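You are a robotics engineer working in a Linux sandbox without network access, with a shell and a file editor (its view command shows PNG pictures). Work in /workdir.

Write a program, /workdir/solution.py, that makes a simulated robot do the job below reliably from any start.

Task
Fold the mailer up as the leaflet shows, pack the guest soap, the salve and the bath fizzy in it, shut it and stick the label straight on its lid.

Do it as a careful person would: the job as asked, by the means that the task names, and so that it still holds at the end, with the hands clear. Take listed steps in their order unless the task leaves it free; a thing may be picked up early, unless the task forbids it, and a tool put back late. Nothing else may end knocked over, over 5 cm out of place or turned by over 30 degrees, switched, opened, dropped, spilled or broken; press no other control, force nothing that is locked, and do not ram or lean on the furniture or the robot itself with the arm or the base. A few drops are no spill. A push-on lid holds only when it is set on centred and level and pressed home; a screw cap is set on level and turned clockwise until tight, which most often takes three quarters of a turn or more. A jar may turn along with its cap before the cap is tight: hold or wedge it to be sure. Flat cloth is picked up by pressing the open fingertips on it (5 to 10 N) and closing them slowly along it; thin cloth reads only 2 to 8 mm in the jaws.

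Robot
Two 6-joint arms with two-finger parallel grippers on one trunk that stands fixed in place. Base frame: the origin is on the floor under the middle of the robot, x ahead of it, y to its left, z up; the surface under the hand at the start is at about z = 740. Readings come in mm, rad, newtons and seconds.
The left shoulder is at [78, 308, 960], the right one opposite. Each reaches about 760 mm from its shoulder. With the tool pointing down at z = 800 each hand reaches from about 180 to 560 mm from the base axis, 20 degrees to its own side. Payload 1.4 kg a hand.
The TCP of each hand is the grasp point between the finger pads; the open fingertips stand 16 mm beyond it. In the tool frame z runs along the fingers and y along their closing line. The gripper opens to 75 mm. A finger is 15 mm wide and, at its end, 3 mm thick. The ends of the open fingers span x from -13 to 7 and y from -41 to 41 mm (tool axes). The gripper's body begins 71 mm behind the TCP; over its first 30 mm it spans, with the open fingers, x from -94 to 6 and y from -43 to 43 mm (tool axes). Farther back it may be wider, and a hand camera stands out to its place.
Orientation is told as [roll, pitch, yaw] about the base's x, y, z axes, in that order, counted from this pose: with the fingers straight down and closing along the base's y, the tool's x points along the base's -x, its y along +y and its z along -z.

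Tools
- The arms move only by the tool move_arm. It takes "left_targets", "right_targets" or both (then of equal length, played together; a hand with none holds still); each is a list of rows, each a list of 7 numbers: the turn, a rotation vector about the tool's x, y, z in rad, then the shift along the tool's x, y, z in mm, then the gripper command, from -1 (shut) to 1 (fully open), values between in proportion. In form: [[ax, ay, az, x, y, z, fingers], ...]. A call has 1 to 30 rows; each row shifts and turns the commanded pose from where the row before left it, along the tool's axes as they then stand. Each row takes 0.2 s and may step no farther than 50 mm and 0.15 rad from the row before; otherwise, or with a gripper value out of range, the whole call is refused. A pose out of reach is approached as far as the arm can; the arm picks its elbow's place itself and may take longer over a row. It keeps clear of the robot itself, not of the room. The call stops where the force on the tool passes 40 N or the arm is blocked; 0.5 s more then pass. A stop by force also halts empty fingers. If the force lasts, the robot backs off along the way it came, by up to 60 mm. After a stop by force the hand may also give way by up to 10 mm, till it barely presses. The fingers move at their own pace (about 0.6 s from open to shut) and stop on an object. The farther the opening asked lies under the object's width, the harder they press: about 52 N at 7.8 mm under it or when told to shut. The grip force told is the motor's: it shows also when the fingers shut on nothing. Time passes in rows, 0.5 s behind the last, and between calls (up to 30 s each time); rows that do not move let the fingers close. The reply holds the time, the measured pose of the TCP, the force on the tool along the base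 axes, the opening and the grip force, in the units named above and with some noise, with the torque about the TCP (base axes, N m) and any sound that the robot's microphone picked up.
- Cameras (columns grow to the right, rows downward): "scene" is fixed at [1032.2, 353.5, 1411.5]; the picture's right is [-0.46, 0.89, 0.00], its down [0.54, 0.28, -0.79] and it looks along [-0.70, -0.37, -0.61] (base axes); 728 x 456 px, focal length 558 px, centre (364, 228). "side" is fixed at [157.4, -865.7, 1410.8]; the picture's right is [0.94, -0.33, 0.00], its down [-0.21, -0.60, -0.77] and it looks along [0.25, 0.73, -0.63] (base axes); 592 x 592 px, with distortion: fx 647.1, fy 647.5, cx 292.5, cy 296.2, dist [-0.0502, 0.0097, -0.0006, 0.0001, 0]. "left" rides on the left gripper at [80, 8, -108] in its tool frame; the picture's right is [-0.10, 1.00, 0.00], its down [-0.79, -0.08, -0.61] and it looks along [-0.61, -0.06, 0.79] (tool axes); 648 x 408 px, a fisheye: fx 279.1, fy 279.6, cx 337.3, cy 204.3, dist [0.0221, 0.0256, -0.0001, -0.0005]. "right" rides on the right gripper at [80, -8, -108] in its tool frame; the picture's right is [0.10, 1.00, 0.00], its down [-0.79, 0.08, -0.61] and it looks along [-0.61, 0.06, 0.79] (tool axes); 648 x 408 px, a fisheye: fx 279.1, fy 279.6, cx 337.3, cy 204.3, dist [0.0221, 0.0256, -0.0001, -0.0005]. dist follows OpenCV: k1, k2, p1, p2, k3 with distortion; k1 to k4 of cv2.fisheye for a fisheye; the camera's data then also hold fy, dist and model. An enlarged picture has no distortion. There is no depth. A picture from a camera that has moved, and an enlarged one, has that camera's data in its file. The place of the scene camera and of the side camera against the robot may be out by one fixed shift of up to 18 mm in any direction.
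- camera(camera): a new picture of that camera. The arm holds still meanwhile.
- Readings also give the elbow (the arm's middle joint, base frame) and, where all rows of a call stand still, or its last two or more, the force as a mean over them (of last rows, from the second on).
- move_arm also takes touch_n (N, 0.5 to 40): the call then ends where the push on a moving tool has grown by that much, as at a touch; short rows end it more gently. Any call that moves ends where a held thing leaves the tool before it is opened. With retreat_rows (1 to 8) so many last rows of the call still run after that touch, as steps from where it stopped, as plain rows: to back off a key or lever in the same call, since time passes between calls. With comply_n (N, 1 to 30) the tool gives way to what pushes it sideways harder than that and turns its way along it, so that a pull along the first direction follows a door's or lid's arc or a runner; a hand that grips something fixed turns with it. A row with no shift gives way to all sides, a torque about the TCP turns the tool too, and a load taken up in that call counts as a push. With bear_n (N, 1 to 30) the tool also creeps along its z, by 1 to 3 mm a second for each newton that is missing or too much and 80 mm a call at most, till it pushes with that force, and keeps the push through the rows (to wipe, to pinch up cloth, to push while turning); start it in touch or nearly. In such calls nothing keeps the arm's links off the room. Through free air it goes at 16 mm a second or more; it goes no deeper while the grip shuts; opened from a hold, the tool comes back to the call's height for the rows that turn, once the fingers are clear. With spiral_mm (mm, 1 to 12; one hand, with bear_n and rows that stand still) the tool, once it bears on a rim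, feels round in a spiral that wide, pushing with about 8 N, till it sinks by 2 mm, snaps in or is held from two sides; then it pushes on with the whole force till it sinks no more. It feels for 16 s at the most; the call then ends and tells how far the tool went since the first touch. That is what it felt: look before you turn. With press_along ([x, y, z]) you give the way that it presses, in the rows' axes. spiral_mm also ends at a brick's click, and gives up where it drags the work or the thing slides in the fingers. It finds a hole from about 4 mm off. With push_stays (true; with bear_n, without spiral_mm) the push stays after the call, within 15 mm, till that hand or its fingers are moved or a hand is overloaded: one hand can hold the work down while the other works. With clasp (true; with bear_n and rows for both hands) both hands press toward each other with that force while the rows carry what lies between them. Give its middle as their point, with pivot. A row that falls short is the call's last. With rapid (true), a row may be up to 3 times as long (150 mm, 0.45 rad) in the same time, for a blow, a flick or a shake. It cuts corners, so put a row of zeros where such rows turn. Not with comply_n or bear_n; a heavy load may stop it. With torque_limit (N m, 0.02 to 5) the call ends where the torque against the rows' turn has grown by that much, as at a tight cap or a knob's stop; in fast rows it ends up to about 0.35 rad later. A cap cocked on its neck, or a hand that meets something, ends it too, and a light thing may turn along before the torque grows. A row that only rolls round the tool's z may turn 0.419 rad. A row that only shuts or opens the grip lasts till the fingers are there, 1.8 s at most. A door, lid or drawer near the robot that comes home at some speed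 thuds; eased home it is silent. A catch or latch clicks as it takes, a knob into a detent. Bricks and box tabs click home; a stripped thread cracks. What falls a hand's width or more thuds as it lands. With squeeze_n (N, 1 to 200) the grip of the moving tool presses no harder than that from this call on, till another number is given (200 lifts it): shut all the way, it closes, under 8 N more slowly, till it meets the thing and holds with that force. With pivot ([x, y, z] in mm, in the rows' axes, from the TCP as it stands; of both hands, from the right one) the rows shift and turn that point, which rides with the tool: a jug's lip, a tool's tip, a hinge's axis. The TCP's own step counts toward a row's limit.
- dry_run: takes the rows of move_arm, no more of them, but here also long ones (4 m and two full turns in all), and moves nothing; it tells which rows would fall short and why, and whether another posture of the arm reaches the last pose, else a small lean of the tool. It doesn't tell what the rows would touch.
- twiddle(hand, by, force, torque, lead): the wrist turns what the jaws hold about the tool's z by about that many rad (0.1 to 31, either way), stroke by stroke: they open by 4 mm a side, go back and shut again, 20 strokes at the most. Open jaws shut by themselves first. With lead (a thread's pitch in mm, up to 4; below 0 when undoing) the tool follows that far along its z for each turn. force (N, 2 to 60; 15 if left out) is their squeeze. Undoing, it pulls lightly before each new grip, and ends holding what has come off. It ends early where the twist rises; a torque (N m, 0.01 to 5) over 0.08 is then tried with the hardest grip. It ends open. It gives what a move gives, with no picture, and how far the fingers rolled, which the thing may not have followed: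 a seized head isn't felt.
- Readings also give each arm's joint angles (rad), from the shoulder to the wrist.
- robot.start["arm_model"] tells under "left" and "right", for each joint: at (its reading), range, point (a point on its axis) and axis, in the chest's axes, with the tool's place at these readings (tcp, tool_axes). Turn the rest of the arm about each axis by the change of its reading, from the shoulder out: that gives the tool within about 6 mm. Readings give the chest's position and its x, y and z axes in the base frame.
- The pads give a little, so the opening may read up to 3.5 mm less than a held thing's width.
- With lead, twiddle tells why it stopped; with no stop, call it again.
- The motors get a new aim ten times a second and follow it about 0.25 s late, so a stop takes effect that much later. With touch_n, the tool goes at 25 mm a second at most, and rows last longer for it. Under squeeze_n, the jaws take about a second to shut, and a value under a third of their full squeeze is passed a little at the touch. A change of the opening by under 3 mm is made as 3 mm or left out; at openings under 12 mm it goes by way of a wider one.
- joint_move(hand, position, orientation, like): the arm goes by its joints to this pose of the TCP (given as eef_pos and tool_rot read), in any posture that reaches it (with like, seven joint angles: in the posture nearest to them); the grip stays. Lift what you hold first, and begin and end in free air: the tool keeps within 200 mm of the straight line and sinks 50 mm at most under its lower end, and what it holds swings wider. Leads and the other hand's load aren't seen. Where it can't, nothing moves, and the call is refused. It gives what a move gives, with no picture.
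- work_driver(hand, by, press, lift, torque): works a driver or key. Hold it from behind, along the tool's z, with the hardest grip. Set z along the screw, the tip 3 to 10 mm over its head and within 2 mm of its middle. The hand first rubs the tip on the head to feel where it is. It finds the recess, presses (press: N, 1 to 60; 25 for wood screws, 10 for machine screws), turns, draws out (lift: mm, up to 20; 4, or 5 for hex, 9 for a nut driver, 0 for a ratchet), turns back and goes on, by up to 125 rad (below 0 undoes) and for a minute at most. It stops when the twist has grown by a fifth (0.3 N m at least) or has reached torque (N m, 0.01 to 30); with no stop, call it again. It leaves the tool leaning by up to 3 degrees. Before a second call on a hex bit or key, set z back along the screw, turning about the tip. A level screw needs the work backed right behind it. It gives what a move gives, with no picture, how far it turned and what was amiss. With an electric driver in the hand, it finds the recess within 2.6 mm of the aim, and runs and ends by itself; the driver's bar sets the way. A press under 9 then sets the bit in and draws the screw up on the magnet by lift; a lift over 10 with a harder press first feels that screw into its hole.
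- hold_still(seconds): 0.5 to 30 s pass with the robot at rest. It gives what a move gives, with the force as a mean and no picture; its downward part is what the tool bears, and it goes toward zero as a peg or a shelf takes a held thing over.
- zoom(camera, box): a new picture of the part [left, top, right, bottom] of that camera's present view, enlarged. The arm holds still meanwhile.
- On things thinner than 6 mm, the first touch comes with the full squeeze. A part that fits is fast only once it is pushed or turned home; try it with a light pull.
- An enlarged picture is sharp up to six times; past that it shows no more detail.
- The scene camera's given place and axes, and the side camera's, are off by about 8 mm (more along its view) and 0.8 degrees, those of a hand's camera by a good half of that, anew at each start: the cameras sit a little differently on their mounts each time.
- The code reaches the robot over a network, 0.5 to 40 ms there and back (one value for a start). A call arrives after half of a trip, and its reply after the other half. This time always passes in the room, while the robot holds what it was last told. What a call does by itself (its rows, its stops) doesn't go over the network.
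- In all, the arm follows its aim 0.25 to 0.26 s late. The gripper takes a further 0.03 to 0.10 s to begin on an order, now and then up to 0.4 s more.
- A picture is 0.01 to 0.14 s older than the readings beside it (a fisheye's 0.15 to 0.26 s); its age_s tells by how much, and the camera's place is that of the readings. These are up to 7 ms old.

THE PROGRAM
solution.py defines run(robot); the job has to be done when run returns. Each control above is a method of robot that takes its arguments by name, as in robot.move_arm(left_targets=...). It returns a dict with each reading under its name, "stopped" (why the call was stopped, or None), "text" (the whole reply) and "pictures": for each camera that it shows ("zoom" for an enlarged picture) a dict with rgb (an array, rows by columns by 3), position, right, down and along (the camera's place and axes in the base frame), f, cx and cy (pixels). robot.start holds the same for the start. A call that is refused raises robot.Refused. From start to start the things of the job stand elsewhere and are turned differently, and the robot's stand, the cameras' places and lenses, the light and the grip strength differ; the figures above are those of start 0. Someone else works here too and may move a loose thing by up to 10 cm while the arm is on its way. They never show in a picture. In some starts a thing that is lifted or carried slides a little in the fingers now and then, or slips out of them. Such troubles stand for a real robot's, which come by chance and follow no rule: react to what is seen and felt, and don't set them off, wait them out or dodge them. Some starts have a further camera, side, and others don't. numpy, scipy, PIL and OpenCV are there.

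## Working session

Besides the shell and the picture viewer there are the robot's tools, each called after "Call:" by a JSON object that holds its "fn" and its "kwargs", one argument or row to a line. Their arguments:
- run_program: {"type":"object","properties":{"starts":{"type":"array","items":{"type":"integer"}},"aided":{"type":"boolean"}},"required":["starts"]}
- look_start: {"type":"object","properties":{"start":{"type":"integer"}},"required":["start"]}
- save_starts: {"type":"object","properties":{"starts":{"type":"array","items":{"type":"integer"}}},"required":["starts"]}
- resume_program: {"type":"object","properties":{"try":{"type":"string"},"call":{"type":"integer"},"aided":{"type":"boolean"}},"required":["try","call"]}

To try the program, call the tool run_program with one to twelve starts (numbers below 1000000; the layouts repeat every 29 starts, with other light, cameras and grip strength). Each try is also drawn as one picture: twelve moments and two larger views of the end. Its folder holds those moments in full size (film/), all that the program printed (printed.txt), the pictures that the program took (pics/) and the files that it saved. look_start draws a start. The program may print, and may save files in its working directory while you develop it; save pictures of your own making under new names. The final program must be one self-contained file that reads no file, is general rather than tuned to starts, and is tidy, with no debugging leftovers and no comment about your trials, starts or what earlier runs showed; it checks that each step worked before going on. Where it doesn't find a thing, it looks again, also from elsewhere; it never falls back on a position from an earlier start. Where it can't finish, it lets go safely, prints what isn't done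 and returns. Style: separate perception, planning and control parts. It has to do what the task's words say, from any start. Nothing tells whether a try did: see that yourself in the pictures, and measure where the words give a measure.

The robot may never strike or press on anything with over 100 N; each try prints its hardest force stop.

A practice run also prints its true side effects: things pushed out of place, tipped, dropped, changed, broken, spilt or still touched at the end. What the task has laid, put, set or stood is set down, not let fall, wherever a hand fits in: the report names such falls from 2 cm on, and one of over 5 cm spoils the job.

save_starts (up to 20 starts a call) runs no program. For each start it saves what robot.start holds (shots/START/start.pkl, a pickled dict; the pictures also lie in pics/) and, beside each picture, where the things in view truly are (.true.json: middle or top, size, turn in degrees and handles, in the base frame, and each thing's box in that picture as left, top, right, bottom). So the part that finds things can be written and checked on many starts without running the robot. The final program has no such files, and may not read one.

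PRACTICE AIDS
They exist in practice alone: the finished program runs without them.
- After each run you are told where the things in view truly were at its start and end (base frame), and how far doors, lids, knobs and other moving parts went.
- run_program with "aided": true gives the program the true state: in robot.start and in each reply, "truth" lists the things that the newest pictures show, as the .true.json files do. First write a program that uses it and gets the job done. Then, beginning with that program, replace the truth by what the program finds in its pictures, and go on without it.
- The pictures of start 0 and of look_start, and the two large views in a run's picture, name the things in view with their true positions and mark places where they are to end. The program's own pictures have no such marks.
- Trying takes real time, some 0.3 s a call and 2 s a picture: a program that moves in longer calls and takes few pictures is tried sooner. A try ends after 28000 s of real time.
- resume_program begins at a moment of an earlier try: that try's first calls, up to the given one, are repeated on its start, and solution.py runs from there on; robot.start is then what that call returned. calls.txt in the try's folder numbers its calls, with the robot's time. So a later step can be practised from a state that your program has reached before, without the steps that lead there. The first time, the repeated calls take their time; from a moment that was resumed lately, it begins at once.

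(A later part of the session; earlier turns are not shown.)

```bash
cd /workdir && cat src/30_view.py src/40_plan.py src/42_room.py
```

```text
# ======================================================================================
# Perception
# ======================================================================================

class View:
    """A picture with its lens, and its camera's pose (x right, y down, z along the view)."""

    def __init__(self, picture):
        self.rgb = np.asarray(picture["rgb"], np.float32)
        self.size = np.array(self.rgb.shape[1::-1])
        self.focal = np.array([picture["f"], picture.get("fy") or picture["f"]])
        self.centre = np.array([picture["cx"], picture["cy"]]) - 0.5
        self.model = picture.get("model")
        self.dist = np.array(picture.get("dist", ()), float)
        u, _, vt = np.linalg.svd(np.array([picture[k] for k in ("right", "down", "along")]).T)
        self.pose = pose(picture["position"], u @ vt)

    def fisheye_gain(self, angle):
        return 1 + sum(k * angle ** (2 * n + 2) for n, k in enumerate(self.dist))

    def pixels(self, points):
        local = apply(inverse(self.pose), points)
        if self.model == "fisheye":
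            radius = np.linalg.norm(local[..., :2], axis=-1, keepdims=True) + 1e-9
            angle = np.arctan2(radius, local[..., 2:])
            flat = local[..., :2] / radius * angle * self.fisheye_gain(np.minimum(angle, 1.5))
        else:
            flat = local[..., :2] / np.maximum(local[..., 2:], 1.0)
            if self.dist.any():
                k1, k2, p1, p2, k3 = self.dist
                r2 = np.minimum((flat ** 2).sum(-1, keepdims=True), 1.5)
                flat = (flat * (1 + k1 * r2 + k2 * r2 ** 2 + k3 * r2 ** 3
                                + 2 * (flat @ (p2, p1))[..., None]) + r2 * (p2, p1))
        return self.centre + self.focal * flat

    def local_rays(self, pixels):
        flat = (np.asarray(pixels, float).reshape(-1, 2) - self.centre) / self.focal
        if self.model == "fisheye":
            radius = np.linalg.norm(flat, axis=1, keepdims=True) + 1e-9
            angle = radius
            for _ in range(12):
                angle = radius / self.fisheye_gain(angle)
            return np.c_[flat / radius * np.sin(angle), np.cos(angle)]
        if self.dist.any():
            flat = cv2.undistortPoints(flat[:, None], np.eye(3), self.dist)[:, 0]
        return unit(np.c_[flat, np.ones(len(flat))])

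    def on_level(self, pixels, z):
        """Where the rays through these pixels meet the level plane at height z."""
        rays = self.local_rays(pixels) @ self.pose[:3, :3].T
        return self.pose[:3, 3] + rays * ((z - self.pose[2, 3]) / np.minimum(rays[:, 2:], -0.02))

    def shows(self, pixels, border=3):
        inside = ((pixels >= border) & (pixels < self.size - border)).all(-1)
        if self.model == "fisheye":
            inside &= np.linalg.norm((pixels - self.centre) / self.focal, axis=-1) < 1.13
        return inside


def sample(image, pixels):
    """Interpolated values of an image at a two-dimensional array of pixels."""
    pixels = np.asarray(pixels, np.float32)
    return cv2.remap(image, pixels[..., 0], pixels[..., 1], cv2.INTER_LINEAR)


def is_teal(rgb):
    red, green, blue = np.moveaxis(rgb, -1, 0)
    return (green > 1.2 * red) & (blue > 1.12 * red) & (green - red > 9) & (blue > 0.8 * green)


def is_wood(rgb):
    red, green, blue = np.moveaxis(rgb, -1, 0)
    return (red > 1.25 * blue) & (red > 1.03 * green) & (green > 1.05 * blue) & (red > 45)


class Outline:
    """Signed distance from the edge of the flat blank, in the box frame."""

    ORIGIN, SCALE = np.array([-330, -220]), 4

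    def __init__(self):
        mask = np.zeros((620 * self.SCALE, 660 * self.SCALE), np.uint8)
        shapes = [(panel.outline, 1) for panel in PANELS.values()] + [(slot, 0) for slot in SLOTS]
        for shape, value in shapes:
            corners = np.round((shape - self.ORIGIN) * self.SCALE * 16).astype(np.int32)
            cv2.fillPoly(mask, [corners], value, shift=4)
        inside, outside = (cv2.distanceTransform(m, cv2.DIST_L2, 0) for m in (mask, 1 - mask))
        self.field = cv2.GaussianBlur(np.where(mask, 1 - inside, outside), (0, 0), 1) / self.SCALE

    def distance(self, points):
        cells = (points[..., :2] - self.ORIGIN) * self.SCALE
        return ndimage.map_coordinates(self.field, [cells[..., 1], cells[..., 0]], order=1,
                                       mode="nearest", output=float)


OUTLINE = Outline()


def table_grid(step, z=TABLE_Z):
    x, y = np.meshgrid(np.arange(0, 900, step), np.arange(-750, 750, step), indexing="ij")
    return np.stack([x, y, np.full(x.shape, z)], -1).astype(float)


def find_blank(views):
    """The flat blank's frame, roughly, and the share of it that was seen to be teal."""
    step, half = 5, 60
    grid = table_grid(step)
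    votes = np.zeros(grid.shape[:2], np.float32)
    for view in views:
        pixels = view.pixels(grid)
        colours = sample(cv2.GaussianBlur(view.rgb, (0, 0), 1), pixels)
        votes += view.shows(pixels) * (1.0 * is_teal(colours) - is_wood(colours))
    votes = np.pad(np.clip(votes, -1, 1), half)
    offsets = step * np.stack(np.mgrid[-half:half + 1, -half:half + 1], -1)
    best = (-np.inf, None)
    for yaw in range(-180, 180, 3):
        distance = OUTLINE.distance(offsets @ on_table(0, 0, yaw)[:2, :2])
        template = ((distance < 0) - 0.5 * ((distance > 0) & (distance < 20))).astype(np.float32)
        scores = cv2.matchTemplate(votes, template, cv2.TM_CCORR) / np.abs(template).sum()
        cell = np.unravel_index(scores.argmax(), scores.shape)
        if scores[cell] > best[0]:
            best = (scores[cell], on_table(*grid[cell][:2], yaw))
    return best[1], best[0]


def teal_borders(view):
    """Subpixel points where teal card ends against the wooden table."""
    image = cv2.GaussianBlur(view.rgb, (0, 0), 0.6)
    teal = is_teal(image).astype(np.uint8)
    contours = [c[:, 0] for c in cv2.findContours(teal, cv2.RETR_LIST, cv2.CHAIN_APPROX_NONE)[0]
                if len(c) > 30]
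    if not contours:
        return np.zeros((0, 2))
    points = np.vstack(contours)
    slope = np.stack(np.gradient(cv2.GaussianBlur(teal.astype(np.float32), (0, 0), 1.5))[::-1], -1)
    normals = -unit(slope[points[:, 1], points[:, 0]])
    steps = np.arange(-4, 9.01, 0.5)
    colours = sample(image, points[:, None] + steps[:, None] * normals[:, None])
    beyond = colours[:, -4:].mean(1)
    cool = colours[..., 1:].sum(-1) - colours[..., 0] * (beyond[:, 1:].sum(-1) / (beyond[:, 0] + 1e-3))[:, None]
    cool /= np.maximum(cool[:, :3].mean(1, keepdims=True), 1.0)
    rows, cross = np.arange(len(points)), np.argmax(cool < 0.5, 1)
    before, after = cool[rows, cross - 1], cool[rows, cross]
    shift = steps[cross - 1] + 0.5 * (before - 0.5) / np.maximum(before - after, 1e-6)
    return (points + shift[:, None] * normals)[is_wood(beyond) & (cross > 3) & (cross < 14)]


def locate_camera(view, blank):
    """The camera's pose in the frame of the flat blank, or None if the outline does not fit."""
    borders = teal_borders(view)
    if len(borders) < 200:
        return None
    rays, guess = view.local_rays(borders), inverse(blank) @ view.pose
    reach = np.linalg.norm(guess[:3, 3])

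    def moved(x):
        return pose(guess[:3, 3] + x[:3], rotation(x[3:] / reach) @ guess[:3, :3])

    def misfit(x, stiffness):
        camera = moved(x)
        directions = rays @ camera[:3, :3].T
        ranges = (CARD - camera[2, 3]) / np.minimum(directions[:, 2], -0.05)
        distances = OUTLINE.distance(camera[:3, 3] + directions * ranges[:, None])
        return np.r_[distances * np.median(ranges) / ranges, stiffness * x]

    x = np.zeros(6)
    for tolerance, stiffness in ((10, 1), (3, 0.3), (1, 0.03), (0.4, 0.003)):
        x = least_squares(misfit, x, loss="cauchy", f_scale=tolerance, args=(stiffness,),
                          max_nfev=30).x
    fitting = np.abs(misfit(x, 0)[:-6]) < 1.2
    return moved(x) if fitting.sum() > 200 and fitting.mean() > 0.55 else None


# ======================================================================================
# Planning
# ======================================================================================

OVERFOLD = 136.0    # card that is held this far over springs back to nearly square
SPRING_BACK = 0.54  # the share of a fold that stays
SETTING_TIME = 5.0  # s for which a crease is held bent
DRAG_EXCESS = 1.3   # fingertips creep on the card that they drag
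THRUST = 12.0       # N against a cut edge, so that friction can lift it
ELBOW_ROOM = 25.0   # what an arm keeps free around it on its way
FORK = 40.0         # opening of a hand that has one finger under a panel and one over it


def grip(position, heading=-90.0, lean=(0.0, 0.0)):
    """A fingertip pose.

    With the fingers straight down, `heading` is the direction (degrees from X) in which the
    camera stands out; the hand is then leant over its tips by `lean` degrees towards X and Y.
    """
    upright = np.array([[cosd(heading), sind(heading), 0], [sind(heading), -cosd(heading), 0],
                        [0, 0, -1]]).T
    return pose(position, rotation(np.radians([-lean[1], lean[0], 0])) @ upright)


def rest_pose(hand):
    return grip((290, -SIDE[hand] * 310, TABLE_Z + 220), 180)


def survey_poses(hand, blank):
    """Varied poses from which a hand's camera sees most of the flat blank."""
    side = SIDE[hand]
    x, y, _ = apply(blank, (0, 30, 0))
    frame = on_table(np.clip(x, 320, 420), y, -90)
    wishes = [(0, 30, 150, 0, (0, 0)), (60, 20, 105, 0, (40, 0)), (90, -10, 105, 60, (35, -10)),
              (0, -10, 115, 110, (10, 10)), (-40, 10, 105, 50, (-15, 0)), (0, 40, 110, 10, (0, -25)),
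              (90, 30, 105, -50, (15, -10)), (60, 0, 110, -30, (20, 20)), (-30, 10, 105, 20, (30, 10))]
    poses = []
    for aside, ahead, up, turn, lean in wishes:
        for back in range(0, 200, 20):
            wish = frame @ grip((side * (aside + back), ahead - 0.6 * back, up), -90 + side * turn,
                                (side * lean[0], lean[1]))
            if joint_margin(hand, wish) > 0.2:
                poses.append(wish)
                break
    return poses


HAND_BALLS = np.array([(91, -8, -131, 21), (45, -8, -135, 8), (-45, 0, -58, 14), (-39, 0, -135, 30),
                       (-39, 0, -175, 34), *((x, y, -92, 14) for x in (-79, -39, 1) for y in (-33, 33))])
FINGER_BALLS = np.array([(0, 0, -5, 6), (-4, 0, -18, 11), (0, 4, -38, 10), (-22, 4, -38, 10), (0, 10, -62, 14),
                         (-36, 8, -60, 14), (-70, 10, -74, 14)])


def arm_balls(hand, angles, opening=None, bare=0.0):
    """Balls (x, y, z, radius) that fill an arm; with an opening also its fingers, but for `bare` mm."""
    tip, joints, axes = arm_chain(angles)
    balls = HAND_BALLS if opening is None else np.vstack(
        [HAND_BALLS] + [(FINGER_BALLS + (0, opening / 2, 0, 0)) * (1, side, 1, 1) for side in (-1, 1)])
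    balls = balls[balls[:, 2] < -bare]
    forearm = joints[3] + np.outer((0, 60, 120, 180), rotation(FOREARM_BEND * axes[2]) @ unit(joints[2] - joints[3]))
    centres = np.vstack([apply(tip, balls[:, :3]), joints[4] - 58 * axes[4], joints[2], forearm])
    return np.c_[centres * (1, SIDE[hand], 1), np.r_[balls[:, 3], 38, 45, 46, 36, 36, 36]]


def mailer_balls(box, angles):
    """Small balls that cover the mailer."""
    frames = panel_frames(angles)
    centres = np.vstack([apply(box @ frames[name], panel.samples()) for name, panel in PANELS.items()])
    return np.c_[centres, np.full(len(centres), 3.0)]


def other_arm_balls(hand, tip, opening):
    """Balls round an arm as the other one has to see it: the robot keeps its arms well apart."""
    return arm_balls(hand, joint_angles(hand, tip), opening) + (0, 0, 0, 10)


def gap_between(balls, others):
    return (cdist(balls[:, :3], others[:, :3]) - balls[:, 3:] - others[:, 3]).min()


def box_distance(points, centre, half):
    beyond = np.abs(points - centre) - half
    return np.linalg.norm(np.maximum(beyond, 0), axis=-1) + np.minimum(beyond.max(-1), 0)


class Room:
    """What stands around the mailer, each thing as a frame on the table."""

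    def __init__(self, feeder, tray, leaflet, edge):
        self.feeder, self.tray, self.leaflet, self.edge = feeder, tray, leaflet, edge

    def clearance(self, points):
        """Distance from the feeder, the tray with its goods, the leaflet and the robot's trunk."""
        return np.min([box_distance(apply(inverse(self.feeder), points), 0, (60, 60, 76)),
                       box_distance(apply(inverse(self.feeder), points), (0, -60, 75), (30, 25, 1)),
                       box_distance(apply(inverse(self.tray), points), 0, (85, 110, 30)),
                       apply(inverse(self.leaflet), points) @ (0, -cosd(20), sind(20)),
                       box_distance(points, (0, 0, 821), (157, 440, 33))], 0)

    def free(self, balls):
        return (np.minimum(self.clearance(balls[:, :3]), balls[:, 2] - TABLE_Z) - balls[:, 3]).min()

    def margin(self, hand, tip):
        """How much room (mm) an arm has at this pose; a degree to a joint's end counts as 2 mm."""
        return min(self.free(arm_balls(hand, joint_angles(hand, tip))), 2 * np.degrees(joint_margin(hand, tip)))

    def route(self, hand, start, goal, opening, obstacles):
        """Poses on a short way through the joints' space that keeps off the room and the obstacles."""
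        def clearance(angles):
            balls = arm_balls(hand, angles, opening)
            return min(self.free(balls), gap_between(balls, obstacles))

        def steps(*corners):
            return np.vstack([np.linspace(a, b, 2 + int(np.abs((b - a) * JOINT_LEVER).max() / 18))[1:]
                              for a, b in zip(corners, corners[1:])])

        first, last = (joint_angles(hand, within_reach(hand, tip)) for tip in (start, goal))
        at_first, at_last = clearance(first), clearance(last)
        detours = np.random.default_rng(0).normal(size=(150, 6)) * np.linspace(0, 160, 150)[:, None] / JOINT_LEVER
        best, shortfall = None, np.inf
        for detour in detours:
            way = steps(first, *(np.clip(first + share * (last - first) + detour, JOINT_LOW + 0.1, JOINT_HIGH - 0.05)
                                 for share in (0.2, 0.8)), last)
            count, worst = np.arange(len(way)), 0.0
            wanted = np.minimum(ELBOW_ROOM, np.minimum(at_first + 2 * count, at_last + 2 * count[::-1]) - 2)
            for index in np.argsort(count % 5, kind="stable"):
                worst = max(worst, wanted[index] - clearance(way[index]))
                if worst >= shortfall:
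                    break
            else:
                best, shortfall = way, worst
                if worst == 0:
                    break
        return [as_right(hand, arm_chain(angles)[0]) for angles in best[-3::-2][::-1]] + [goal], shortfall
```

```bash
cd /workdir && cat src/45_folds.py src/50_control.py
```

```text
# The strokes below are laid out in the box frame for the right hand; `for_hand` mirrors them.

class Waypoint:
    """Where a hand is to be, how far open, and with what force (N) it is to push there.

    With `finger`, the position is that of the inner face of the finger that lies in that direction.
    """

    def __init__(self, position, heading, lean=(0, 0), opening=0.0, force=(0, 0, 0), finger=None):
        self.pose = grip(position, heading, lean)
        if finger is not None:
            self.pose = self.pose @ pose((0, -np.sign(self.pose[:3, 1] @ finger) * opening / 2, 0))
        self.opening = opening
        self.force = np.array(force, float)

    def but(self, shift=(0, 0, 0), back=0.0, **changes):
        """A copy that is shifted, drawn back along the fingers, or otherwise changed."""
        result = copy.copy(self)
        vars(result).update(changes)
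        result.pose = pose(shift) @ result.pose @ pose((0, 0, -back))
        return result

    def against(self, direction, newtons=0.0):
        """A copy whose fingertips' foremost corner in that direction, not their middle, is there."""
        reach = np.abs(np.asarray(direction) @ self.pose[:3, :2]) @ (TIP_WIDTH / 2, TIP_THICKNESS)
        return self.but(-reach * np.asarray(direction), force=newtons * np.asarray(direction))


def for_hand(hand, stroke):
    if hand == "right":
        return stroke
    flip = np.diag([-1.0, 1.0, 1.0, 1.0])
    return [step.but(pose=flip @ step.pose @ MIRROR, force=flip[:3, :3] @ step.force) for step in stroke]


def pushing_panel(name, spot, angles, heading, lean, newtons=0.0):
    """Shut fingertips on the outer face of a panel, at a spot given as in the flat blank."""
    frame = panel_frames(angles)[name]
    return Waypoint(apply(frame, (*spot, 0)), heading, lean).against(frame[:3, 2], newtons)


def pin_down(spot, heading, lean, against=(0, 0)):
    """A fingertip comes down on the flat card and keeps it from sliding."""
    touch = Waypoint((*spot, CARD), heading, lean).against(DOWN)
    stroke = [touch.but((0, 0, 70)), touch.but((0, 0, 6)), touch.but(force=15 * DOWN)]
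    return stroke + any(against) * [touch.but(force=20 * DOWN + 6 * np.array([*against, 0]))]


def plan_pin(room, hand, box, spots, obstacles, against=(0, 0)):
    """The most upright pin, on the earliest of these spots, that leaves the arm enough room."""
    def merit(choice):
        rank, heading, *lean = choice
        above, low = (box @ step.pose for step in for_hand(hand, pin_down(spots[rank], heading, lean)[:2]))
        angles = joint_angles(hand, low)
        space = min(room.margin(hand, above), room.margin(hand, low), gap_between(arm_balls(hand, angles), obstacles),
                    gap_between(arm_balls(hand, angles, 0.0, 30), obstacles) + 8)
        return min(space, 22) - 0.1 * np.hypot(*lean) - 0.01 * abs(heading) - 2 * rank

    rank, heading, *lean = best = max(itertools.product(range(len(spots)), range(-90, 31, 15), range(0, 49, 8),
                                                        range(-32, 9, 8)), key=merit)
    print("pin", hand, spots[rank], heading, lean, round(merit(best)))
    return pin_down(spots[rank], heading, lean, against)


def drag(motion):
    """For each hand, the stroke that slides the mailer over the table by pressing on its bottom."""
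    strokes = {}
    for hand, side in SIDE.items():
        touch = Waypoint((70, 0, CARD), -60, (8, -12)).against(DOWN)
        x, y, turn = place_of(motion) * (side, 1, side) * DRAG_EXCESS
        poses = [pose((share * x, share * y, 0), rotation((0, 0, np.radians(share * turn)))) @ touch.pose
                 for share in np.linspace(0, 1, 5)]
        pull = 6 * (DOWN + 0.6 * unit(poses[-1][:3, 3] - poses[0][:3, 3]))
        end = touch.but(pose=poses[-1])
        strokes[hand] = ([touch.but((0, 0, 90)), touch.but((0, 0, 6)), touch.but(force=6 * DOWN)]
                         + [touch.but(pose=p, force=pull) for p in poses]
                         + [end.but((0, 0, 6)), end.but((0, 0, 90))])
    return strokes


def lift_edge(edge, outward, heading, length, degrees):
    """One finger presses against a flat panel's cut edge and, by friction, bends it up a little."""
    outward = np.array([*outward, 0.0])
    touch = Waypoint((*edge, 0.5), heading, 11 * outward[:2], FORK, finger=outward)
    beside = touch.but(4 * outward)
    stroke = [beside.but((0, 0, 60)), beside.but((0, 0, 5)), beside.but(force=4 * DOWN)]
    stroke += [touch.but(force=press * DOWN - thrust * outward)
               for press, thrust in ((5, 4), (5, 8), (10, 8), (11, THRUST), (7, THRUST), (3, THRUST))]
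    for angle in np.linspace(0, degrees, 5):
        along = cosd(angle) * outward - sind(angle) * DOWN
        stroke.append(touch.but(length * (along - outward), force=-THRUST * along))
    slack = stroke[-1].but(force=np.zeros(3))
    return stroke + 7 * stroke[-1:] + [slack, beside.but(8 * outward - 0.7 * slack.pose[2, 3] * DOWN)]


def scoop_flap():
    """One finger goes in under the bent-up flap."""
    def fork(x, z, lean):
        return Waypoint((x, 175, z), -90, (lean, 0), FORK, finger=RIGHTWARD)

    return [fork(146, 20, 25), fork(143, 3, 35), fork(124, 3, 38), fork(112, 11, 40), fork(103, 16, 40)]


class Heave:
    """A hand pinches a lid flap and carries the back wall over with it.

    `start` and `end` hold the wall's and the flap's angle.  At no slant the fingers come from the
    side, at 90 degrees they would come from the tuck.
    """

    def __init__(self, slant, start, end):
        self.slant, self.start, self.end = slant, start, end
        self.sprung = (SPRING_BACK * end[0], np.clip(end[1], 5, 25))

    def hold(self, wall, flap, opening=0.0, newtons=0.0):
        spot = np.array([107, 175, CARD / 2])
        frames = panel_frames({"back": wall, "right flap": flap})
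        flat = Waypoint(spot, -90, (90, 0), opening, newtons * frames["back"][:3, 2])
        return flat.but(pose=frames["right flap"] @ turn_about(spot, (0, 0, 1), self.slant) @ flat.pose)

    def approach(self):
        """Open fingers come round a flap that still lies in the lid's plane."""
        around = self.hold(*self.start, 64)
        around = around.but(self.hold(self.start[0], -self.start[1] / 2).pose[:3, 3] - around.pose[:3, 3])
        return [around.but(back=48), around, self.hold(*self.start, 14)]

    def pull(self):
        return ([self.hold(*self.start, 14), self.hold(*self.start)]
                + [self.hold(wall, flap, newtons=wall / 24) for wall, flap in np.linspace(self.start, self.end, 8)])

    def relax(self):
        return [self.hold(*angles) for angles in np.linspace(self.end, self.sprung, 5)]

    def tilt(self):
        """The lid is leant back so far that the blank's front comes off the table."""
        wall = max(self.sprung[0] - 25, self.start[0])
        return [self.hold(wall, np.interp(wall, *zip(self.start, self.end))).but((0, 0, 10))]

    def leave(self):
        return [self.hold(*self.sprung, 30).but(back=back) for back in (0, 40)]


def plan_heave(room, hand, box, wall, goal):
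    """The heave that takes the back wall farthest on from this angle and lets go with the box at `goal`."""
    def usable(stroke, frame=box):
        return all(room.margin(hand, frame @ step.pose) > 9 for step in for_hand(hand, stroke))

    for end in np.arange(OVERFOLD, wall + 20, -4):
        for slant, last in itertools.product(range(-10, 55, 4), range(40 if end < 90 else 8, -1, -8)):
            heave = Heave(slant, None, (end, last))
            if usable([heave.hold(end, last)]) and usable(heave.leave(), goal):
                for first in range(5, 41, 5) if wall else range(50, 66, 5):
                    heave.start = (wall, first)
                    if usable(heave.approach() if wall else []) and usable(heave.pull()):
                        return heave
    raise Failure("the lid's flap is out of reach")


def catch_front_wall():
    """One finger presses the raised wall down to a known height, the other goes in under its edge."""
    def fork(y, z, opening, lean=25):
        return Waypoint((66, y, z), 0, (10, -lean), opening, finger=FORWARD)

    return [fork(-124, 85, 65), fork(-126, 17, 48), fork(-100, 12, 44), fork(-96, 17, 24), fork(-82, 32, 8),
            fork(-74, 38, 0)]


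def holding_front(angle, radius=36.0, opening=0.0, x=50.0, slant=28.0):
    """Fingers that pinch the front wall from above, their tips `radius` from its crease."""
    spot = np.array([x, -56.5 - radius, CARD / 2])
    flat = Waypoint(spot, 0, (0, -90), opening)
    return flat.but(pose=panel_frames({"front": angle})["front"] @ turn_about(spot, (0, 0, 1), slant) @ flat.pose)


def stand_front_wall():
    """The stroke that turns the caught wall upright, and the one that leaves it."""
    loose = holding_front(70, 36, FORK, 66, 14)
    return ([holding_front(75, 42, 0, 66, 14), holding_front(98, 40, 0, 66, 14)],
            [loose.but(opening=0.0), loose, loose.but((0, -8, 45))])


def fold_front_wall(start):
    """The stroke that pushes the front wall over with one finger, and the one that leaves it."""
    def push(angle, radius=47.0, newtons=0.0):
        frame = panel_frames({"front": angle})["front"]
        return Waypoint(apply(frame, (36, -56.5 - radius, 0)), 0, (30, -np.interp(angle, (60, 100), (18, 0))),
                        16, newtons * frame[:3, 2], FORWARD).but((0, 0, 3 * (angle > 90)))

    return ([push(start - 15, 72).but((0, 0, 50)), push(start - 25, 62),
             *(push(angle, 44, max(angle - 30, 0) / 12) for angle in np.linspace(start - 15, OVERFOLD, 8))],
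            [push(110, 44, 3), push(80, 44), push(62, 47), push(62, 47).but((0, 0, 45))])


def fold_ear(wall, wall_angle):
    """The stroke that pushes an ear round, and the one that leaves it."""
    name = f"right {wall} ear"
    y, first, last = {"front": (-84, (-45, 30, -5), (0, 16, 0)),
                      "back": (84, (-70, 39, 3), (-120, 49, -32))}[wall]

    def push(angle):
        heading, *lean = (np.interp(angle, (-25, OVERFOLD), ends) for ends in zip(first, last))
        return pushing_panel(name, (133, y), {wall: wall_angle + 5 * sind(angle + 30), name: angle},
                             heading, lean, max(angle, 0) / 75)

    clear = push(50).but((0, 0, 30), back=30)
    return ([push(-25).but((25, -15, 60)), *map(push, np.linspace(-25, OVERFOLD, 9))],
            [push(110), push(80), push(55), clear, clear.but((30, 0, 50))])


def inner_wall(outer, bend):
    return panel_frames({"right outer": outer, "right top": bend / 2, "right inner": bend / 2})["right inner"]


def holding_wing(outer, bend, opening=0.0):
    """Fingers that pinch the wing's free end."""
    flat = Waypoint((200, 0, CARD / 2), -90, (90, 0), opening)
    slant = turn_about(flat.pose[:3, 3], DOWN, outer / 3.5)
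    return flat.but(pose=inner_wall(outer, bend) @ slant @ flat.pose, force=-RIGHTWARD * outer / 30)


def scoop_wing():
    """One finger goes in under the wing's bent-up end."""
    def fork(x, z, lean):
        return Waypoint((x, 0, z), -90, (lean, 0), FORK, finger=RIGHTWARD)

    return [fork(230, 60, 28), fork(230, 12, 28), fork(204, 9, 34), fork(197, 16, 38),
            holding_wing(12, 42, 14), holding_wing(12, 42)]


def raise_wing():
    return [holding_wing(outer, bend) for outer, bend in np.linspace((12, 42), (92, 8), 7)]


def leave_wing():
    slack = holding_wing(56, 18).but(force=np.zeros(3))
    return [holding_wing(74, 14), slack, slack.but(opening=20), slack.but(back=32, opening=20)]


def roll_wing():
    """The inner finger pushes the wing up and over; both then squeeze it into a double wall."""
    def lead(outer, bend, lean, opening, reach=34):
        return Waypoint(apply(inner_wall(outer, bend), (162 + reach, -18, 0)), -90, (lean, -21), opening,
                        finger=-RIGHTWARD)

    return [lead(35, 15, 20, 0, 75), lead(35, 15, 25, 0), lead(53, 22, 25, 30), lead(72, 45, 25, 55),
            lead(82, 70, 28, 58), lead(82, 100, 28, 58), lead(84, 108, 26, 48),
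            lead(89, 120, 20, 40), lead(90, 140, 12, 31), lead(90, 160, 4, 20, 37), lead(90, 175, 0, 11, 40),
            lead(90, 180, 0, 0, 40).but((4, 0, 0))]


# ======================================================================================
# Control
# ======================================================================================

def read_tip(reply, hand):
    """A hand's fingertip pose as its motors tell it."""
    roll, pitch, yaw = reply[f"{hand}_tool_rot"]
    axes = (rotation((0, 0, yaw)) @ rotation((0, pitch, 0)) @ rotation((roll, 0, 0))
            @ np.diag([-1.0, 1.0, -1.0]))
    return pose(reply[f"{hand}_eef_pos"], axes) @ pose(TIP_FROM_TCP)


class Rig:
    """Moves the hands to true poses and takes pictures whose cameras stand at true poses."""

    ROW_SECONDS, ROWS_PER_CALL = 0.2, 30

    def __init__(self, robot):
        self.robot = robot
        self.readings = {k: v for k, v in robot.start.items() if k != "pictures"}
        self.lenses = {name: View(picture) for name, picture in robot.start["pictures"].items()}
        self.fixed = {name: np.eye(4) for name in self.lenses if name not in HANDS}
        self.command = {hand: self.read(hand) for hand in HANDS}
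        self.opening = {hand: FULL_GAP for hand in HANDS}
        self.models = {hand: ArmModel(hand, inverse(self.read(hand)) @ self.lenses[hand].pose)
                       for hand in HANDS}

    def read(self, hand):
        return read_tip(self.readings, hand)

    def tip(self, hand):
        return self.models[hand].true_pose(self.read(hand))

    def aim(self, hand):
        return self.models[hand].true_pose(self.command[hand])

    def gap(self, hand):
        return self.readings[f"{hand}_finger_gap"]

    def force(self, hand):
        return np.array(self.readings[f"{hand}_contact_force"])

    def note(self, reply):
        self.readings.update({k: v for k, v in reply.items() if k != "pictures"})
        return reply["stopped"]

    def camera_pose(self, camera):
        if camera in HANDS:
            return self.models[camera].camera_on(self.tip(camera))
        return self.fixed[camera] @ self.lenses[camera].pose

    def look(self, camera, points=None):
        """A new picture; with points, an enlarged one that just holds them."""
        lens = self.lenses[camera]
        told = self.read(camera) @ self.models[camera].mount if camera in HANDS else lens.pose
        true = self.camera_pose(camera)
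        if points is None:
            view = View(self.robot.camera(camera=camera)["pictures"][camera])
        else:
            pixels = lens.pixels(apply(lens.pose @ inverse(true), points))
            low = np.clip(pixels.min(0), 0, lens.size - 24)
            high = np.clip(pixels.max(0), low + 24, lens.size)
            box = [int(v) for v in (*low, *high)]
            view = View(self.robot.zoom(camera=camera, box=box)["pictures"]["zoom"])
        view.pose = true @ inverse(told) @ view.pose
        return view

    def wait(self, seconds=0.5):
        self.note(self.robot.hold_still(seconds=seconds))

    def move(self, paths, speed=150.0, **options):
        """Play a list of (true pose, opening) for one hand or both; returns why it stopped."""
        aims = subdivide({hand: [(self.aim(hand), self.opening[hand])] + path for hand, path in paths.items()},
                         speed * self.ROW_SECONDS, 0.13)
        aims = subdivide({hand: [(self.command[hand], self.opening[hand])]
                          + [(within_reach(hand, self.models[hand].read_pose(tip)), opening)
                             for tip, opening in rows] for hand, rows in aims.items()}, 46, 0.145)
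        for first in range(0, len(next(iter(aims.values()))), self.ROWS_PER_CALL):
            stopped = self.play({hand: rows[first:first + self.ROWS_PER_CALL]
                                 for hand, rows in aims.items()}, **options)
            if stopped:
                return stopped
        return None

    def jump(self, hand, tip):
        """Go by the joints to a pose in free air, after which the commanded pose is known for sure."""
        read = self.models[hand].read_pose(tip)
        axes = read[:3, :3] @ np.diag([-1.0, 1.0, -1.0])
        turns = np.arctan2(axes[2, 1], axes[2, 2]), -np.arcsin(axes[2, 0]), np.arctan2(axes[1, 0], axes[0, 0])
        self.note(self.robot.joint_move(hand=hand, position=apply(read, -TIP_FROM_TCP).tolist(),
                                        orientation=[float(turn) for turn in turns]))
        self.command[hand] = read

    def play(self, aims, **options):
        """One call of move_arm through these (read pose, opening) rows."""
        trails, targets = {}, {}
        for hand, rows in aims.items():
            trails[hand] = [self.command[hand]] + [aim for aim, _ in rows]
            tcps = [tip @ pose(-TIP_FROM_TCP) for tip in trails[hand]]
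            steps = [inverse(a) @ b for a, b in zip(tcps, tcps[1:])]
            targets[f"{hand}_targets"] = [
                [*rotation_vector(step[:3, :3]).tolist(), *step[:3, 3].tolist(),
                 float(np.clip(2 * opening / FULL_GAP - 1, -1, 1))]
                for step, (_, opening) in zip(steps, rows)]
        stopped = self.note(self.robot.move_arm(**targets, **options))
        for hand, rows in aims.items():
            self.command[hand], self.opening[hand] = rows[-1]
            if stopped:
                self.command[hand], row = nearest_on(trails[hand], self.read(hand))
                self.opening[hand] = rows[row][1]
                if "now the measured one" in stopped:
                    self.command[hand] = self.read(hand)
            if f"{hand} hand out of reach" in self.readings["text"]:
                self.command[hand], stopped = self.read(hand), stopped or "out of reach"
        return stopped


def subdivide(paths, *longest):
    """Rows that lead along paths of (pose, opening) in step, none longer than these mm and rad."""
    rows = {hand: [] for hand in paths}
    for index in range(1, max(map(len, paths.values()))):
        legs = {hand: (path + index * path[-1:])[index - 1:index + 1] for hand, path in paths.items()}
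        spans = np.array([separation(start[0], end[0]) for start, end in legs.values()])
        count = max(1, int(np.ceil((spans / longest).max())))
        for hand, ((start, was), (end, opening)) in legs.items():
            rows[hand] += [(blend(start, end, share), was + share * (opening - was))
                           for share in np.arange(1, count + 1) / count]
    return rows


def nearest_on(trail, reached):
    """The pose on a trail of poses that lies nearest to the reached one, and its row."""
    shares = np.linspace(0, 1, 21)
    candidates = [(blend(a, b, share), row)
                  for row, (a, b) in enumerate(zip(trail, trail[1:])) for share in shares]
    return min(candidates, key=lambda c: np.hypot(*np.multiply(separation(c[0], reached), (1, 100))))
```

```bash
cd /workdir && cat src/60_job.py exp/dev.py exp/e26.py; cat build.py last.sh
```

```text
# ======================================================================================
# The job
# ======================================================================================

class Job:
    def __init__(self, robot):
        self.rig = Rig(robot)
        self.box = None
        self.angles = {}
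        self.last = {}

    def travel(self, goals, opening=0.0):
        rig = self.rig
        paths = {}
        for hand, goal in goals.items():
            other = OTHER[hand]
            obstacles = np.vstack([other_arm_balls(other, rig.tip(other), rig.opening[other]),
                                   mailer_balls(self.box, self.angles)])
            poses, shortfall = self.room.route(hand, rig.aim(hand), goal, max(opening, rig.opening[hand]), obstacles)
            if shortfall > 0:
                print('route short', hand, round(shortfall))
            paths[hand] = [(p, opening) for p in poses]
        return rig.move(paths, 230)

    def path(self, hand, stroke):
        return [(pushing(hand, self.box @ step.pose, self.box[:3, :3] @ step.force), step.opening)
                for step in for_hand(hand, stroke)]

    def here(self, hand):
        """The waypoint at which a hand is aimed now."""
        step = Waypoint((0, 0, 0), 0, opening=self.rig.opening[hand])
        return for_hand(hand, [step.but(pose=inverse(self.box) @ self.rig.aim(hand))])[0]

    def go_both(self, strokes, speed=50, **options):
        self.last.update({hand: stroke[-1] for hand, stroke in strokes.items()})
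        return self.rig.move({hand: self.path(hand, stroke) for hand, stroke in strokes.items()}, speed, **options)

    def go(self, hand, stroke, speed=50, **options):
        return self.go_both({hand: stroke}, speed, **options)

    def do(self, hand, stroke, speed=50, **options):
        """Travel to a stroke's start, and play it."""
        self.travel({hand: self.path(hand, stroke[:1])[0][0]}, stroke[0].opening)
        return self.go(hand, stroke, speed, **options)

    def withdraw(self, hand, *shifts):
        self.go(hand, [self.last[hand].but(shift, force=np.zeros(3)) for shift in shifts], 120)

    def rest(self, *hands):
        self.travel({hand: rest_pose(hand) for hand in hands or HANDS})

    @contextlib.contextmanager
    def pinned(self, hand, spots, stroke, *folds, against=(0, 0)):
        """This hand holds the mailer down, out of the way of the other's stroke and of these folds."""
        other = OTHER[hand]
        obstacles = np.vstack([mailer_balls(self.box, self.angles | fold) for fold in ({}, *folds)]
                              + [other_arm_balls(other, self.box @ step.pose, step.opening)
                                 for step in for_hand(other, stroke)])
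        pin = plan_pin(self.room, hand, self.box, spots, obstacles[obstacles[:, 2] > TABLE_Z + 5], against)
        self.do(hand, pin, 80)
        yield
        self.go(hand, pin[1::-1], 120)

    def shift_box(self, goal, tolerance=6):
        for _ in range(6):
            strokes = drag(inverse(self.box) @ goal)
            if max(separation(stroke[1].pose, stroke[-2].pose)[0] for stroke in strokes.values()) < tolerance:
                break
            paths = {hand: self.path(hand, strokes[hand]) for hand in HANDS}
            self.travel({hand: paths[hand][0][0] for hand in HANDS})
            self.rig.move({hand: paths[hand][1:2] for hand in HANDS}, 100)
            self.rig.move({hand: paths[hand][2:-2] for hand in HANDS}, 30)
            self.rig.move({hand: paths[hand][-2:] for hand in HANDS}, 120)
            self.observe()
        self.rest()

    def heave(self, hand, heave):
        self.go(hand, heave.pull())
        self.rig.wait(SETTING_TIME)
        self.mark(f"heave {heave.slant} {heave.start} {heave.end}", "back")
        self.go(hand, heave.relax(), 80)
        self.angles["back"] = heave.sprung[0]

    def carry_box(self, hand, goal):
        self.box = goal
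        self.go(hand, [self.last[hand]])

    def fold_walls(self, goal):
        lift = lift_edge((135, 176), (1, 0), -90, 48, 40)
        with self.pinned("left", [(x, 172) for x in (30, 50, 70)], lift, against=(-1, 0)):
            self.do("right", lift)
            self.mark("lift", "right flap")
        first = plan_heave(self.room, "right", self.box, 0, goal)
        with self.pinned("left", [(10, -20)], first.pull(), {"back": first.end[0]}):
            self.do("right", scoop_flap())
            self.heave("right", first)
        self.rest("left")
        self.carry_box("right", goal)
        second = plan_heave(self.room, "left", self.box, first.sprung[0], self.box)
        self.do("left", second.approach())
        self.mark("handover", "back")
        self.go("right", first.leave(), 80)
        self.observe()
        with self.pinned("right", [(x, -88) for x in (25, 50)], second.pull(), {"back": 115}, {"back": OVERFOLD}):
            self.heave("left", second)
        self.second = second

    def raise_front_wall(self, second):
        catch, (stand, leave) = catch_front_wall(), stand_front_wall()
        self.do("right", catch[:1])
        self.go("left", second.tilt())
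        self.mark("tilt", "back", "front")
        self.go("right", catch[1:3])
        self.go_both({"right": catch[3:], "left": [second.relax()[-1].but((0, 0, 4))]})
        self.mark("catch", "front")
        self.go("left", second.leave(), 80)
        self.go("right", stand)
        self.rig.wait(2)
        self.mark("up", "front")
        self.go("right", leave, 80)

    def fold_front_wall(self):
        self.observe("front", "back")
        push, leave = fold_front_wall(self.angles["front"])
        with self.pinned("left", [(x, 18) for x in (20, 35, 50)], push, {"front": OVERFOLD}, against=(0, -0.4)):
            self.do("right", push)
            self.rig.wait(SETTING_TIME)
            self.mark("front", "front")
            self.go("right", leave, 80)

    def take_front_wall(self, hand, goal):
        self.observe("front")
        wall = self.angles["front"]
        around = holding_front(max(wall, 68), opening=36)
        around = around.but(holding_front(wall).pose[:3, 3] - around.pose[:3, 3])
        self.do(hand, [around.but((0, -4, 0), back=45), around.but((0, -4, 0)), around.but(opening=0.0), holding_front(95)])
        self.carry_box(hand, goal)
        self.angles["front"] = 90

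    def leave_front_wall(self, hand):
        self.go(hand, [holding_front(75)] + [holding_front(75, opening=36).but(back=back) for back in (0, 45)], 80)

    def fold_ears(self, hand):
        for wall in ("back", "front"):
            self.observe(wall)
            push, leave = fold_ear(wall, self.angles[wall])
            self.do(hand, push)
            self.rig.wait(SETTING_TIME)
            self.mark("ear", f"{hand} {wall} ear", wall)
            self.go(hand, leave, 80)

    def fold_side(self, hand):
        holder = OTHER[hand]
        self.observe()
        level, scoop = self.here(holder), scoop_wing()
        self.do(hand, scoop[:1])
        self.go(holder, [level.but(pose=turn_about((98, 0, 0), (0, 1, 0), 9) @ level.pose)])
        self.mark("rolled up", f"{hand} inner")
        self.go(hand, scoop[1:3])
        self.go_both({hand: scoop[3:], holder: [level]})
        self.mark("pinch", f"{hand} inner")
        self.go(hand, raise_wing())
        self.rig.wait(SETTING_TIME)
        self.mark("raised", f"{hand} inner")
        self.go(hand, leave_wing(), 80)
        self.mark("left", f"{hand} inner")

    def roll_side(self, hand):
        self.do(hand, roll_wing())
        self.mark("rolled", f"{hand} inner")
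        self.go(hand, [self.last[hand].but(opening=30)] * 2)
        self.withdraw(hand, (0, -30, 90))
        self.mark("done", f"{hand} inner")

    def survey(self):
        rig = self.rig
        self.travel({hand: rest_pose(hand) for hand in HANDS})
        blank, score = find_blank([rig.look(camera) for camera in rig.lenses])
        sightings = []
        for hand in HANDS:
            for goal in survey_poses(hand, blank):
                self.travel({hand: goal})
                rig.wait()
                seen = locate_camera(rig.look(hand), blank)
                if seen is not None:
                    sightings.append((hand, rig.read(hand), seen))
            self.travel({hand: rest_pose(hand)})
        self.box, error = calibrate(rig.models, sightings, blank)
        self.sightings = sightings
        print("survey", round(score, 2), len(sightings), round(error, 2), place_of(self.box).round(1))
        corners = apply(self.box, [(x, y, 0) for x in (-230, 230) for y in (-130, 280)])
        for camera in rig.fixed:
            view = rig.look(camera, corners)
            seen = locate_camera(view, self.box)
            if seen is not None:
                rig.fixed[camera] = self.box @ seen @ inverse(view.pose)


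import pickle, base64, zlib
np.set_printoptions(suppress=True, linewidth=170, precision=1)
SHORT={'front wall':'front','back wall':'back','lid':'lid'}
def tname(n):
    n=n.replace('mailer ','')
    return SHORT.get(n,n.replace('wall top','top').replace(' wall','').replace('lid wing','flap').replace('lid ','').replace('tuck flap','tuck'))
def abbr(n): return ''.join(w[0] for w in n.split()) if ' ' in n else n
class Counter:
    def __init__(s,robot,n=0): s._r=robot; s.n=n; s.start=robot.start; s.Refused=robot.Refused; s.truth=robot.start.get('truth',[]); s.log=open('log.txt','w')
    def __getattr__(s,k):
        f=getattr(s._r,k)
        def g(**kw):
            r=f(**kw); s.n+=1
            if 'truth' in r: s.truth=r['truth']
            extra=[l for l in r['text'].split('\n') if not l.startswith(('left_','right_','clock','chest','left joints','right joints','taken','stops so far','hardest press')) and 'times;' not in l]
            if extra and k!='dry_run': say('   [%d]'%s.n,' | '.join(extra)[:220])
            return r
        return g
LOG=[]
def say(*a):
    LOG.append(" ".join(str(x) for x in a).replace("np.float64","")); open('log.txt','w').write('\n'.join(LOG)+'\n')
print=say
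def tangles(job): return {tname(t['name']):t['now'] for t in job.rig.robot.truth if 'now' in t}
def tbox(job):
    for t in job.rig.robot.truth:
        if t['name']=='mailer': return np.array([*t['centre'],t['yaw'],t['tilt']])
def status(job,tag,hands=HANDS):
    r=job.rig
    say(tag,*[f"{h[0].upper()}{apply(inverse(job.box),r.tip(h)[:3,3])} F{(r.force(h)@job.box[:3,:3]).round(0)} g{r.gap(h)}" for h in hands],'|',' '.join(f'{abbr(k)}={v:.0f}' for k,v in tangles(job).items() if abs(v)>0.5),'| box',tbox(job))
NP=[0]
def peek(job,tag,at=(0,0,30),rad=150,cams=None):
    ims=[]
    for c in cams or job.rig.fixed:
        v=job.rig.look(c,None if c in HANDS else apply(job.box,np.array(at)+rad*np.r_[np.eye(3),-np.eye(3)]*[1,1,.6]))
        ims.append(cv2.resize(v.rgb,(int(v.size[0]*400/v.size[1]),400),interpolation=cv2.INTER_AREA))
    NP[0]+=1; cv2.imwrite(f'p{NP[0]:02d}_{tag}.png',np.hstack(ims)[:,:,::-1].astype(np.uint8))
def checkpoint(job,name):
    job.rig.wait(); r=job.rig
    lens={k:{**v.__dict__,'rgb':None} for k,v in r.lenses.items()}
    st=dict(n=r.robot.n,rig={k:v for k,v in r.__dict__.items() if k not in('robot','lenses','models')},lens=lens,models={h:m.__dict__ for h,m in r.models.items()},job={k:v for k,v in job.__dict__.items() if k!='rig'})
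    pickle.dump(st,open(f'ck_{name}.pkl','wb')); say('CHECKPOINT',name,'call',r.robot.n)
def make(cls,d): o=cls.__new__(cls); o.__dict__.update(d); return o
def begin(robot):
    if not STATE: return Job(Counter(robot))
    st=pickle.loads(zlib.decompress(base64.b64decode(STATE)))
    rig=make(Rig,st['rig']); rig.robot=Counter(robot,st['n']); rig.lenses={k:make(View,v) for k,v in st['lens'].items()}; rig.models={k:make(ArmModel,v) for k,v in st['models'].items()}
    job=make(Job,st['job']); job.rig=rig; return job
def fing(p,gap,toward):
    """pose such that the inner face of the finger on the `toward` side is at p's position"""
    s=np.sign(p[:3,1]@np.array(toward,float)); return p@pose((0,-s*gap/2,0))
def mv(job,speed=60,L=None,R=None,**kw):
    paths={}
    for h,pp in(('left',L),('right',R)):
        if pp is None: continue
        if not isinstance(pp,list): pp=[pp]
        g=job.rig.opening[h]; out=[]
        for p in pp:
            if isinstance(p,tuple): p,g=p
            m=joint_margin(h,job.box@p)
            if m<0.03: say('  !! margin',h,round(m,2),joint_angles(h,job.box@p).round(2).tolist())
            out.append((job.box@p,g))
        paths[h]=out
    return job.rig.move(paths,speed,**kw)
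def tr(job,L=None,R=None,g=0):
    return job.travel({h:job.box@p for h,p in(('left',L),('right',R)) if p is not None},g)
def refind(job):
    ps=[]
    for h in HANDS:
        v=job.rig.look(h); s=locate_camera(v,job.box)
        if s is not None: b=v.pose@inverse(s); ps.append(place_of(b)); say(' refind',h,place_of(b),round(b[2,3],1))
    job.box=on_table(*np.mean(ps,0))
REC=[]
_play=Rig.play
def play(self,aims,**o):
    r=_play(self,aims,**o)
    for h in aims: REC.append((h,self.command[h],self.read(h),self.force(h),np.array(self.readings[h+'_ft_torque']),r))
    pickle.dump(REC,open('rec.pkl','wb')); return r
Rig.play=play

def push(job,h,p,F): return inverse(job.box)@pushing(h,job.box@p,job.box[:3,:3]@np.array(F,float))
def anchor(job,h):
    r=job.rig; r.wait(); d=r.read(h)[:3,3]-r.command[h][:3,3]; z=r.command[h][:3,2]; r.command[h]=r.command[h].copy(); r.command[h][:3,3]+=z*(d@z); return round(float(d@z),1)
def tsee(job,name,cam='side'):
    c=apply(job.box,[*PANELS[name].outline.mean(0),10]); job.rig.look(cam,c+60*np.r_[np.eye(3),-np.eye(3)]); return tangles(job).get(name)
def edge_lift(job,h,name,pt,out,angs,force,lean,G,heading,side=0,speed=30,log=True):
    out=np.array([*out,0.]); lat=np.cross([0,0,1],out)
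    def F(a,f,ex=0,z=0.5):
        fr=panel_frames(a)[name]; p=apply(fr,[*pt,0.5])+ex*out+[0,0,z-0.5]
        return push(job,h,fing(grip(p,heading,(out*lean+lat*side)[:2]),G,out),-f*fr[:3,:3]@out)
    k='R' if h=='right' else 'L'
    tr(job,**{k:F({},0,5,50)},g=G); mv(job,80,**{k:F({},0,5,7)}); mv(job,25,**{k:F({},0,5,-0.7)})
    mv(job,25,**{k:[F({},2,0,-0.7),F({},force,0,0)]}); status(job,name+' push',[h])
    for a in angs:
        mv(job,speed,**{k:[F(b,force) for b in a]})
        if log: status(job,str(a[-1].values())[12:-1],[h])
    mv(job,100,**{k:[F(angs[-1][-1],0),F(angs[-1][-1],0,20,8)]}); status(job,'free',[h]); job.rig.wait(5); status(job,'wait',[])
    mv(job,100,**{k:F(angs[-1][-1],0,20,70)})
def dry(job,h,poses):
    r=job.rig; t=[p@pose(-TIP_FROM_TCP) for p in [r.command[h]]+poses]
    rows=[[*rotation_vector(s[:3,:3]).tolist(),*s[:3,3].tolist(),-1.] for s in(inverse(a)@b for a,b in zip(t,t[1:]))]
    return r.robot.dry_run(**{h+'_targets':rows})
def close(job,tag,cam,at,rad=15):
    v=job.rig.look(cam,apply(job.box,np.array(at)+rad*np.r_[np.eye(3),-np.eye(3)])); NP[0]+=1; cv2.imwrite(f'p{NP[0]:02d}_{tag}.png',v.rgb[:,:,::-1].astype(np.uint8))

def truth_of(job,*names):
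    fr=panel_frames(job.angles)
    for n in names:
        for cam,rad in(('side',15),('scene',15),('side',40),('scene',40)):
          if n not in tangles(job) and cam in job.rig.fixed:
            c=apply(job.box@fr[n],[*PANELS[n].outline.mean(0),0]); job.rig.look(cam,c+rad*np.r_[np.eye(3),-np.eye(3)])
        job.angles.update(tangles(job))
def true_observe(job,*names):
    truth_of(job,*names)
    if tbox(job) is None: job.rig.look('scene')
    b=tbox(job); job.box=on_table(b[0]+BOXOFF[0],b[1]+BOXOFF[1],b[3]); say('observe',b)
BOXOFF=[0,-1]; PEEK=set()
def mark(job,tag,*names):
    truth_of(job,*names); job.angles.update(tangles(job)); status(job,f'{tag} t{job.rig.readings["clock"]:.0f} #{job.rig.robot.n}')
    if tag in PEEK or 'all' in PEEK: peek(job,tag,(0,20,60),190,list(job.rig.fixed)[-1:])
Job.mark=mark
import io
class Pk(pickle.Pickler):
    def persistent_id(s,o): return o.__name__ if isinstance(o,type) and globals().get(o.__name__) is o else None
class Up(pickle.Unpickler):
    def persistent_load(s,n): return globals()[n]
def checkpoint(job,name):
    job.rig.wait(); r=job.rig; rb=r.robot; r.robot=None
    for v in r.lenses.values(): v.rgb=None
    f=io.BytesIO(); Pk(f).dump(job); r.robot=rb
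    pickle.dump(dict(n=rb.n,blob=f.getvalue()),open(f'ck_{name}.pkl','wb')); say('CHECKPOINT',name,'call',rb.n)
_begin=begin
def begin(robot):
    st=pickle.loads(zlib.decompress(base64.b64decode(STATE))) if STATE else {}
    if 'blob' not in st: return _begin(robot)
    job=Up(io.BytesIO(st['blob'])).load(); job.rig.robot=Counter(robot,st['n']); return job
def est(job,h):
    rig=job.rig; q=joint_angles(h,rig.read(h)); t,P,D=arm_chain(q); tau=(joint_angles(h,rig.command[h])-q)*JOINT_STIFFNESS
    W=1/(np.radians([.2,.25,.2,.35,.25,.4])*JOINT_STIFFNESS)
    return ((np.linalg.lstsq(np.cross(D,t[:3,3]-P)/1000*W[:,None],tau*W,rcond=None)[0]*(1,SIDE[h],1))@job.box[:3,:3]).round()
def tipat(job,h): return apply(inverse(job.box),job.rig.tip(h)[:3,3])

def true_room(job,feeder,tray,leaf,edge): job.room=Room(on_table(*feeder),on_table(*tray),on_table(leaf,0,-90),edge)
def truth_of(job,*names):
    job.rig.look(list(job.rig.fixed)[-1]) if tbox(job) is None or FRESH[0] else None
    FRESH[0]=False; T={tname(t['name']):t for t in job.rig.robot.truth if 'now' in t}; job.angles.update(tangles(job)); b=tbox(job); B=on_table(b[0],b[1],b[3])
    for w in('front','back'):
        ears=[n for n in T if n.endswith(w+' ear') or w=='back' and 'flap' in n]
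        if w not in T and ears:
            def err(a):
                fr=panel_frames(job.angles|{w:a}); return sum(np.linalg.norm(apply(B@fr[n],[*(PANELS[n].outline.min(0)+PANELS[n].outline.max(0))/2,1.5])-T[n]['centre'])**2 for n in ears)
            job.angles[w]=float(min(np.arange(0,140),key=err))
FRESH=[True]
def true_observe(job,*names):
    truth_of(job); b=tbox(job); job.box=on_table(b[0]+BOXOFF[0],b[1]+BOXOFF[1],b[3]); say('observe',b,{n:job.angles.get(n) for n in names})
Job.observe=true_observe; PEEK.update(('raised','left','done'))
def run(robot):
    job=begin(robot); rig=job.rig
    job.take_front_wall('right',on_table(370,-35,-90)); job.mark('held'); job.fold_ears('left'); checkpoint(job,'ears'); job.fold_side('left'); job.observe(); checkpoint(job,'raised')
    st=roll_wing(); job.do('left',st[:4])
    for i,w in enumerate(st[4:]):
        job.go('left',[w]); status(job,str(i),['left'])
        if i in(3,5,7): close(job,f's{i}','left',(-90,0,40),45)
    job.go('left',[job.last['left'].but(opening=30)]*2); job.withdraw('left',(0,-30,90)); job.mark('done')
import sys, glob, base64, zlib, pickle
# build.py [experiment.py [checkpoint.pkl]]
src=''.join(open(f).read() for f in sorted(glob.glob('/workdir/src/*.py')))
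open('/workdir/lib.py','w').write(src)
if len(sys.argv)>1:
    st=''
    if len(sys.argv)>2:
        raw=open(sys.argv[2],'rb').read(); st=base64.b64encode(zlib.compress(raw)).decode(); print('resume at call',pickle.loads(raw)['n'])
    src+=f'\nSTATE="{st}"\n'+open('/workdir/exp/dev.py').read()+open(sys.argv[1]).read()
else: src=src.rstrip()+'\n'
compile(src,'solution.py','exec'); open('/workdir/solution.py','w').write(src)
#!/bin/bash
# last.sh [cols] [width]: print log of the newest run, montage of its peeks in tmp/m.png
cd /workdir; D=$(ls -d runs/* | tail -1); echo $D $(date +%H:%M); cat $D/log.txt | cut -c1-230; tail -5 $D/printed.txt | cut -c1-200
ls $D/p[0-9]*.png >/dev/null 2>&1 && python3 mont.py tmp/m.png ${1:-2} ${2:-800} $D/p[0-9]*.png
```

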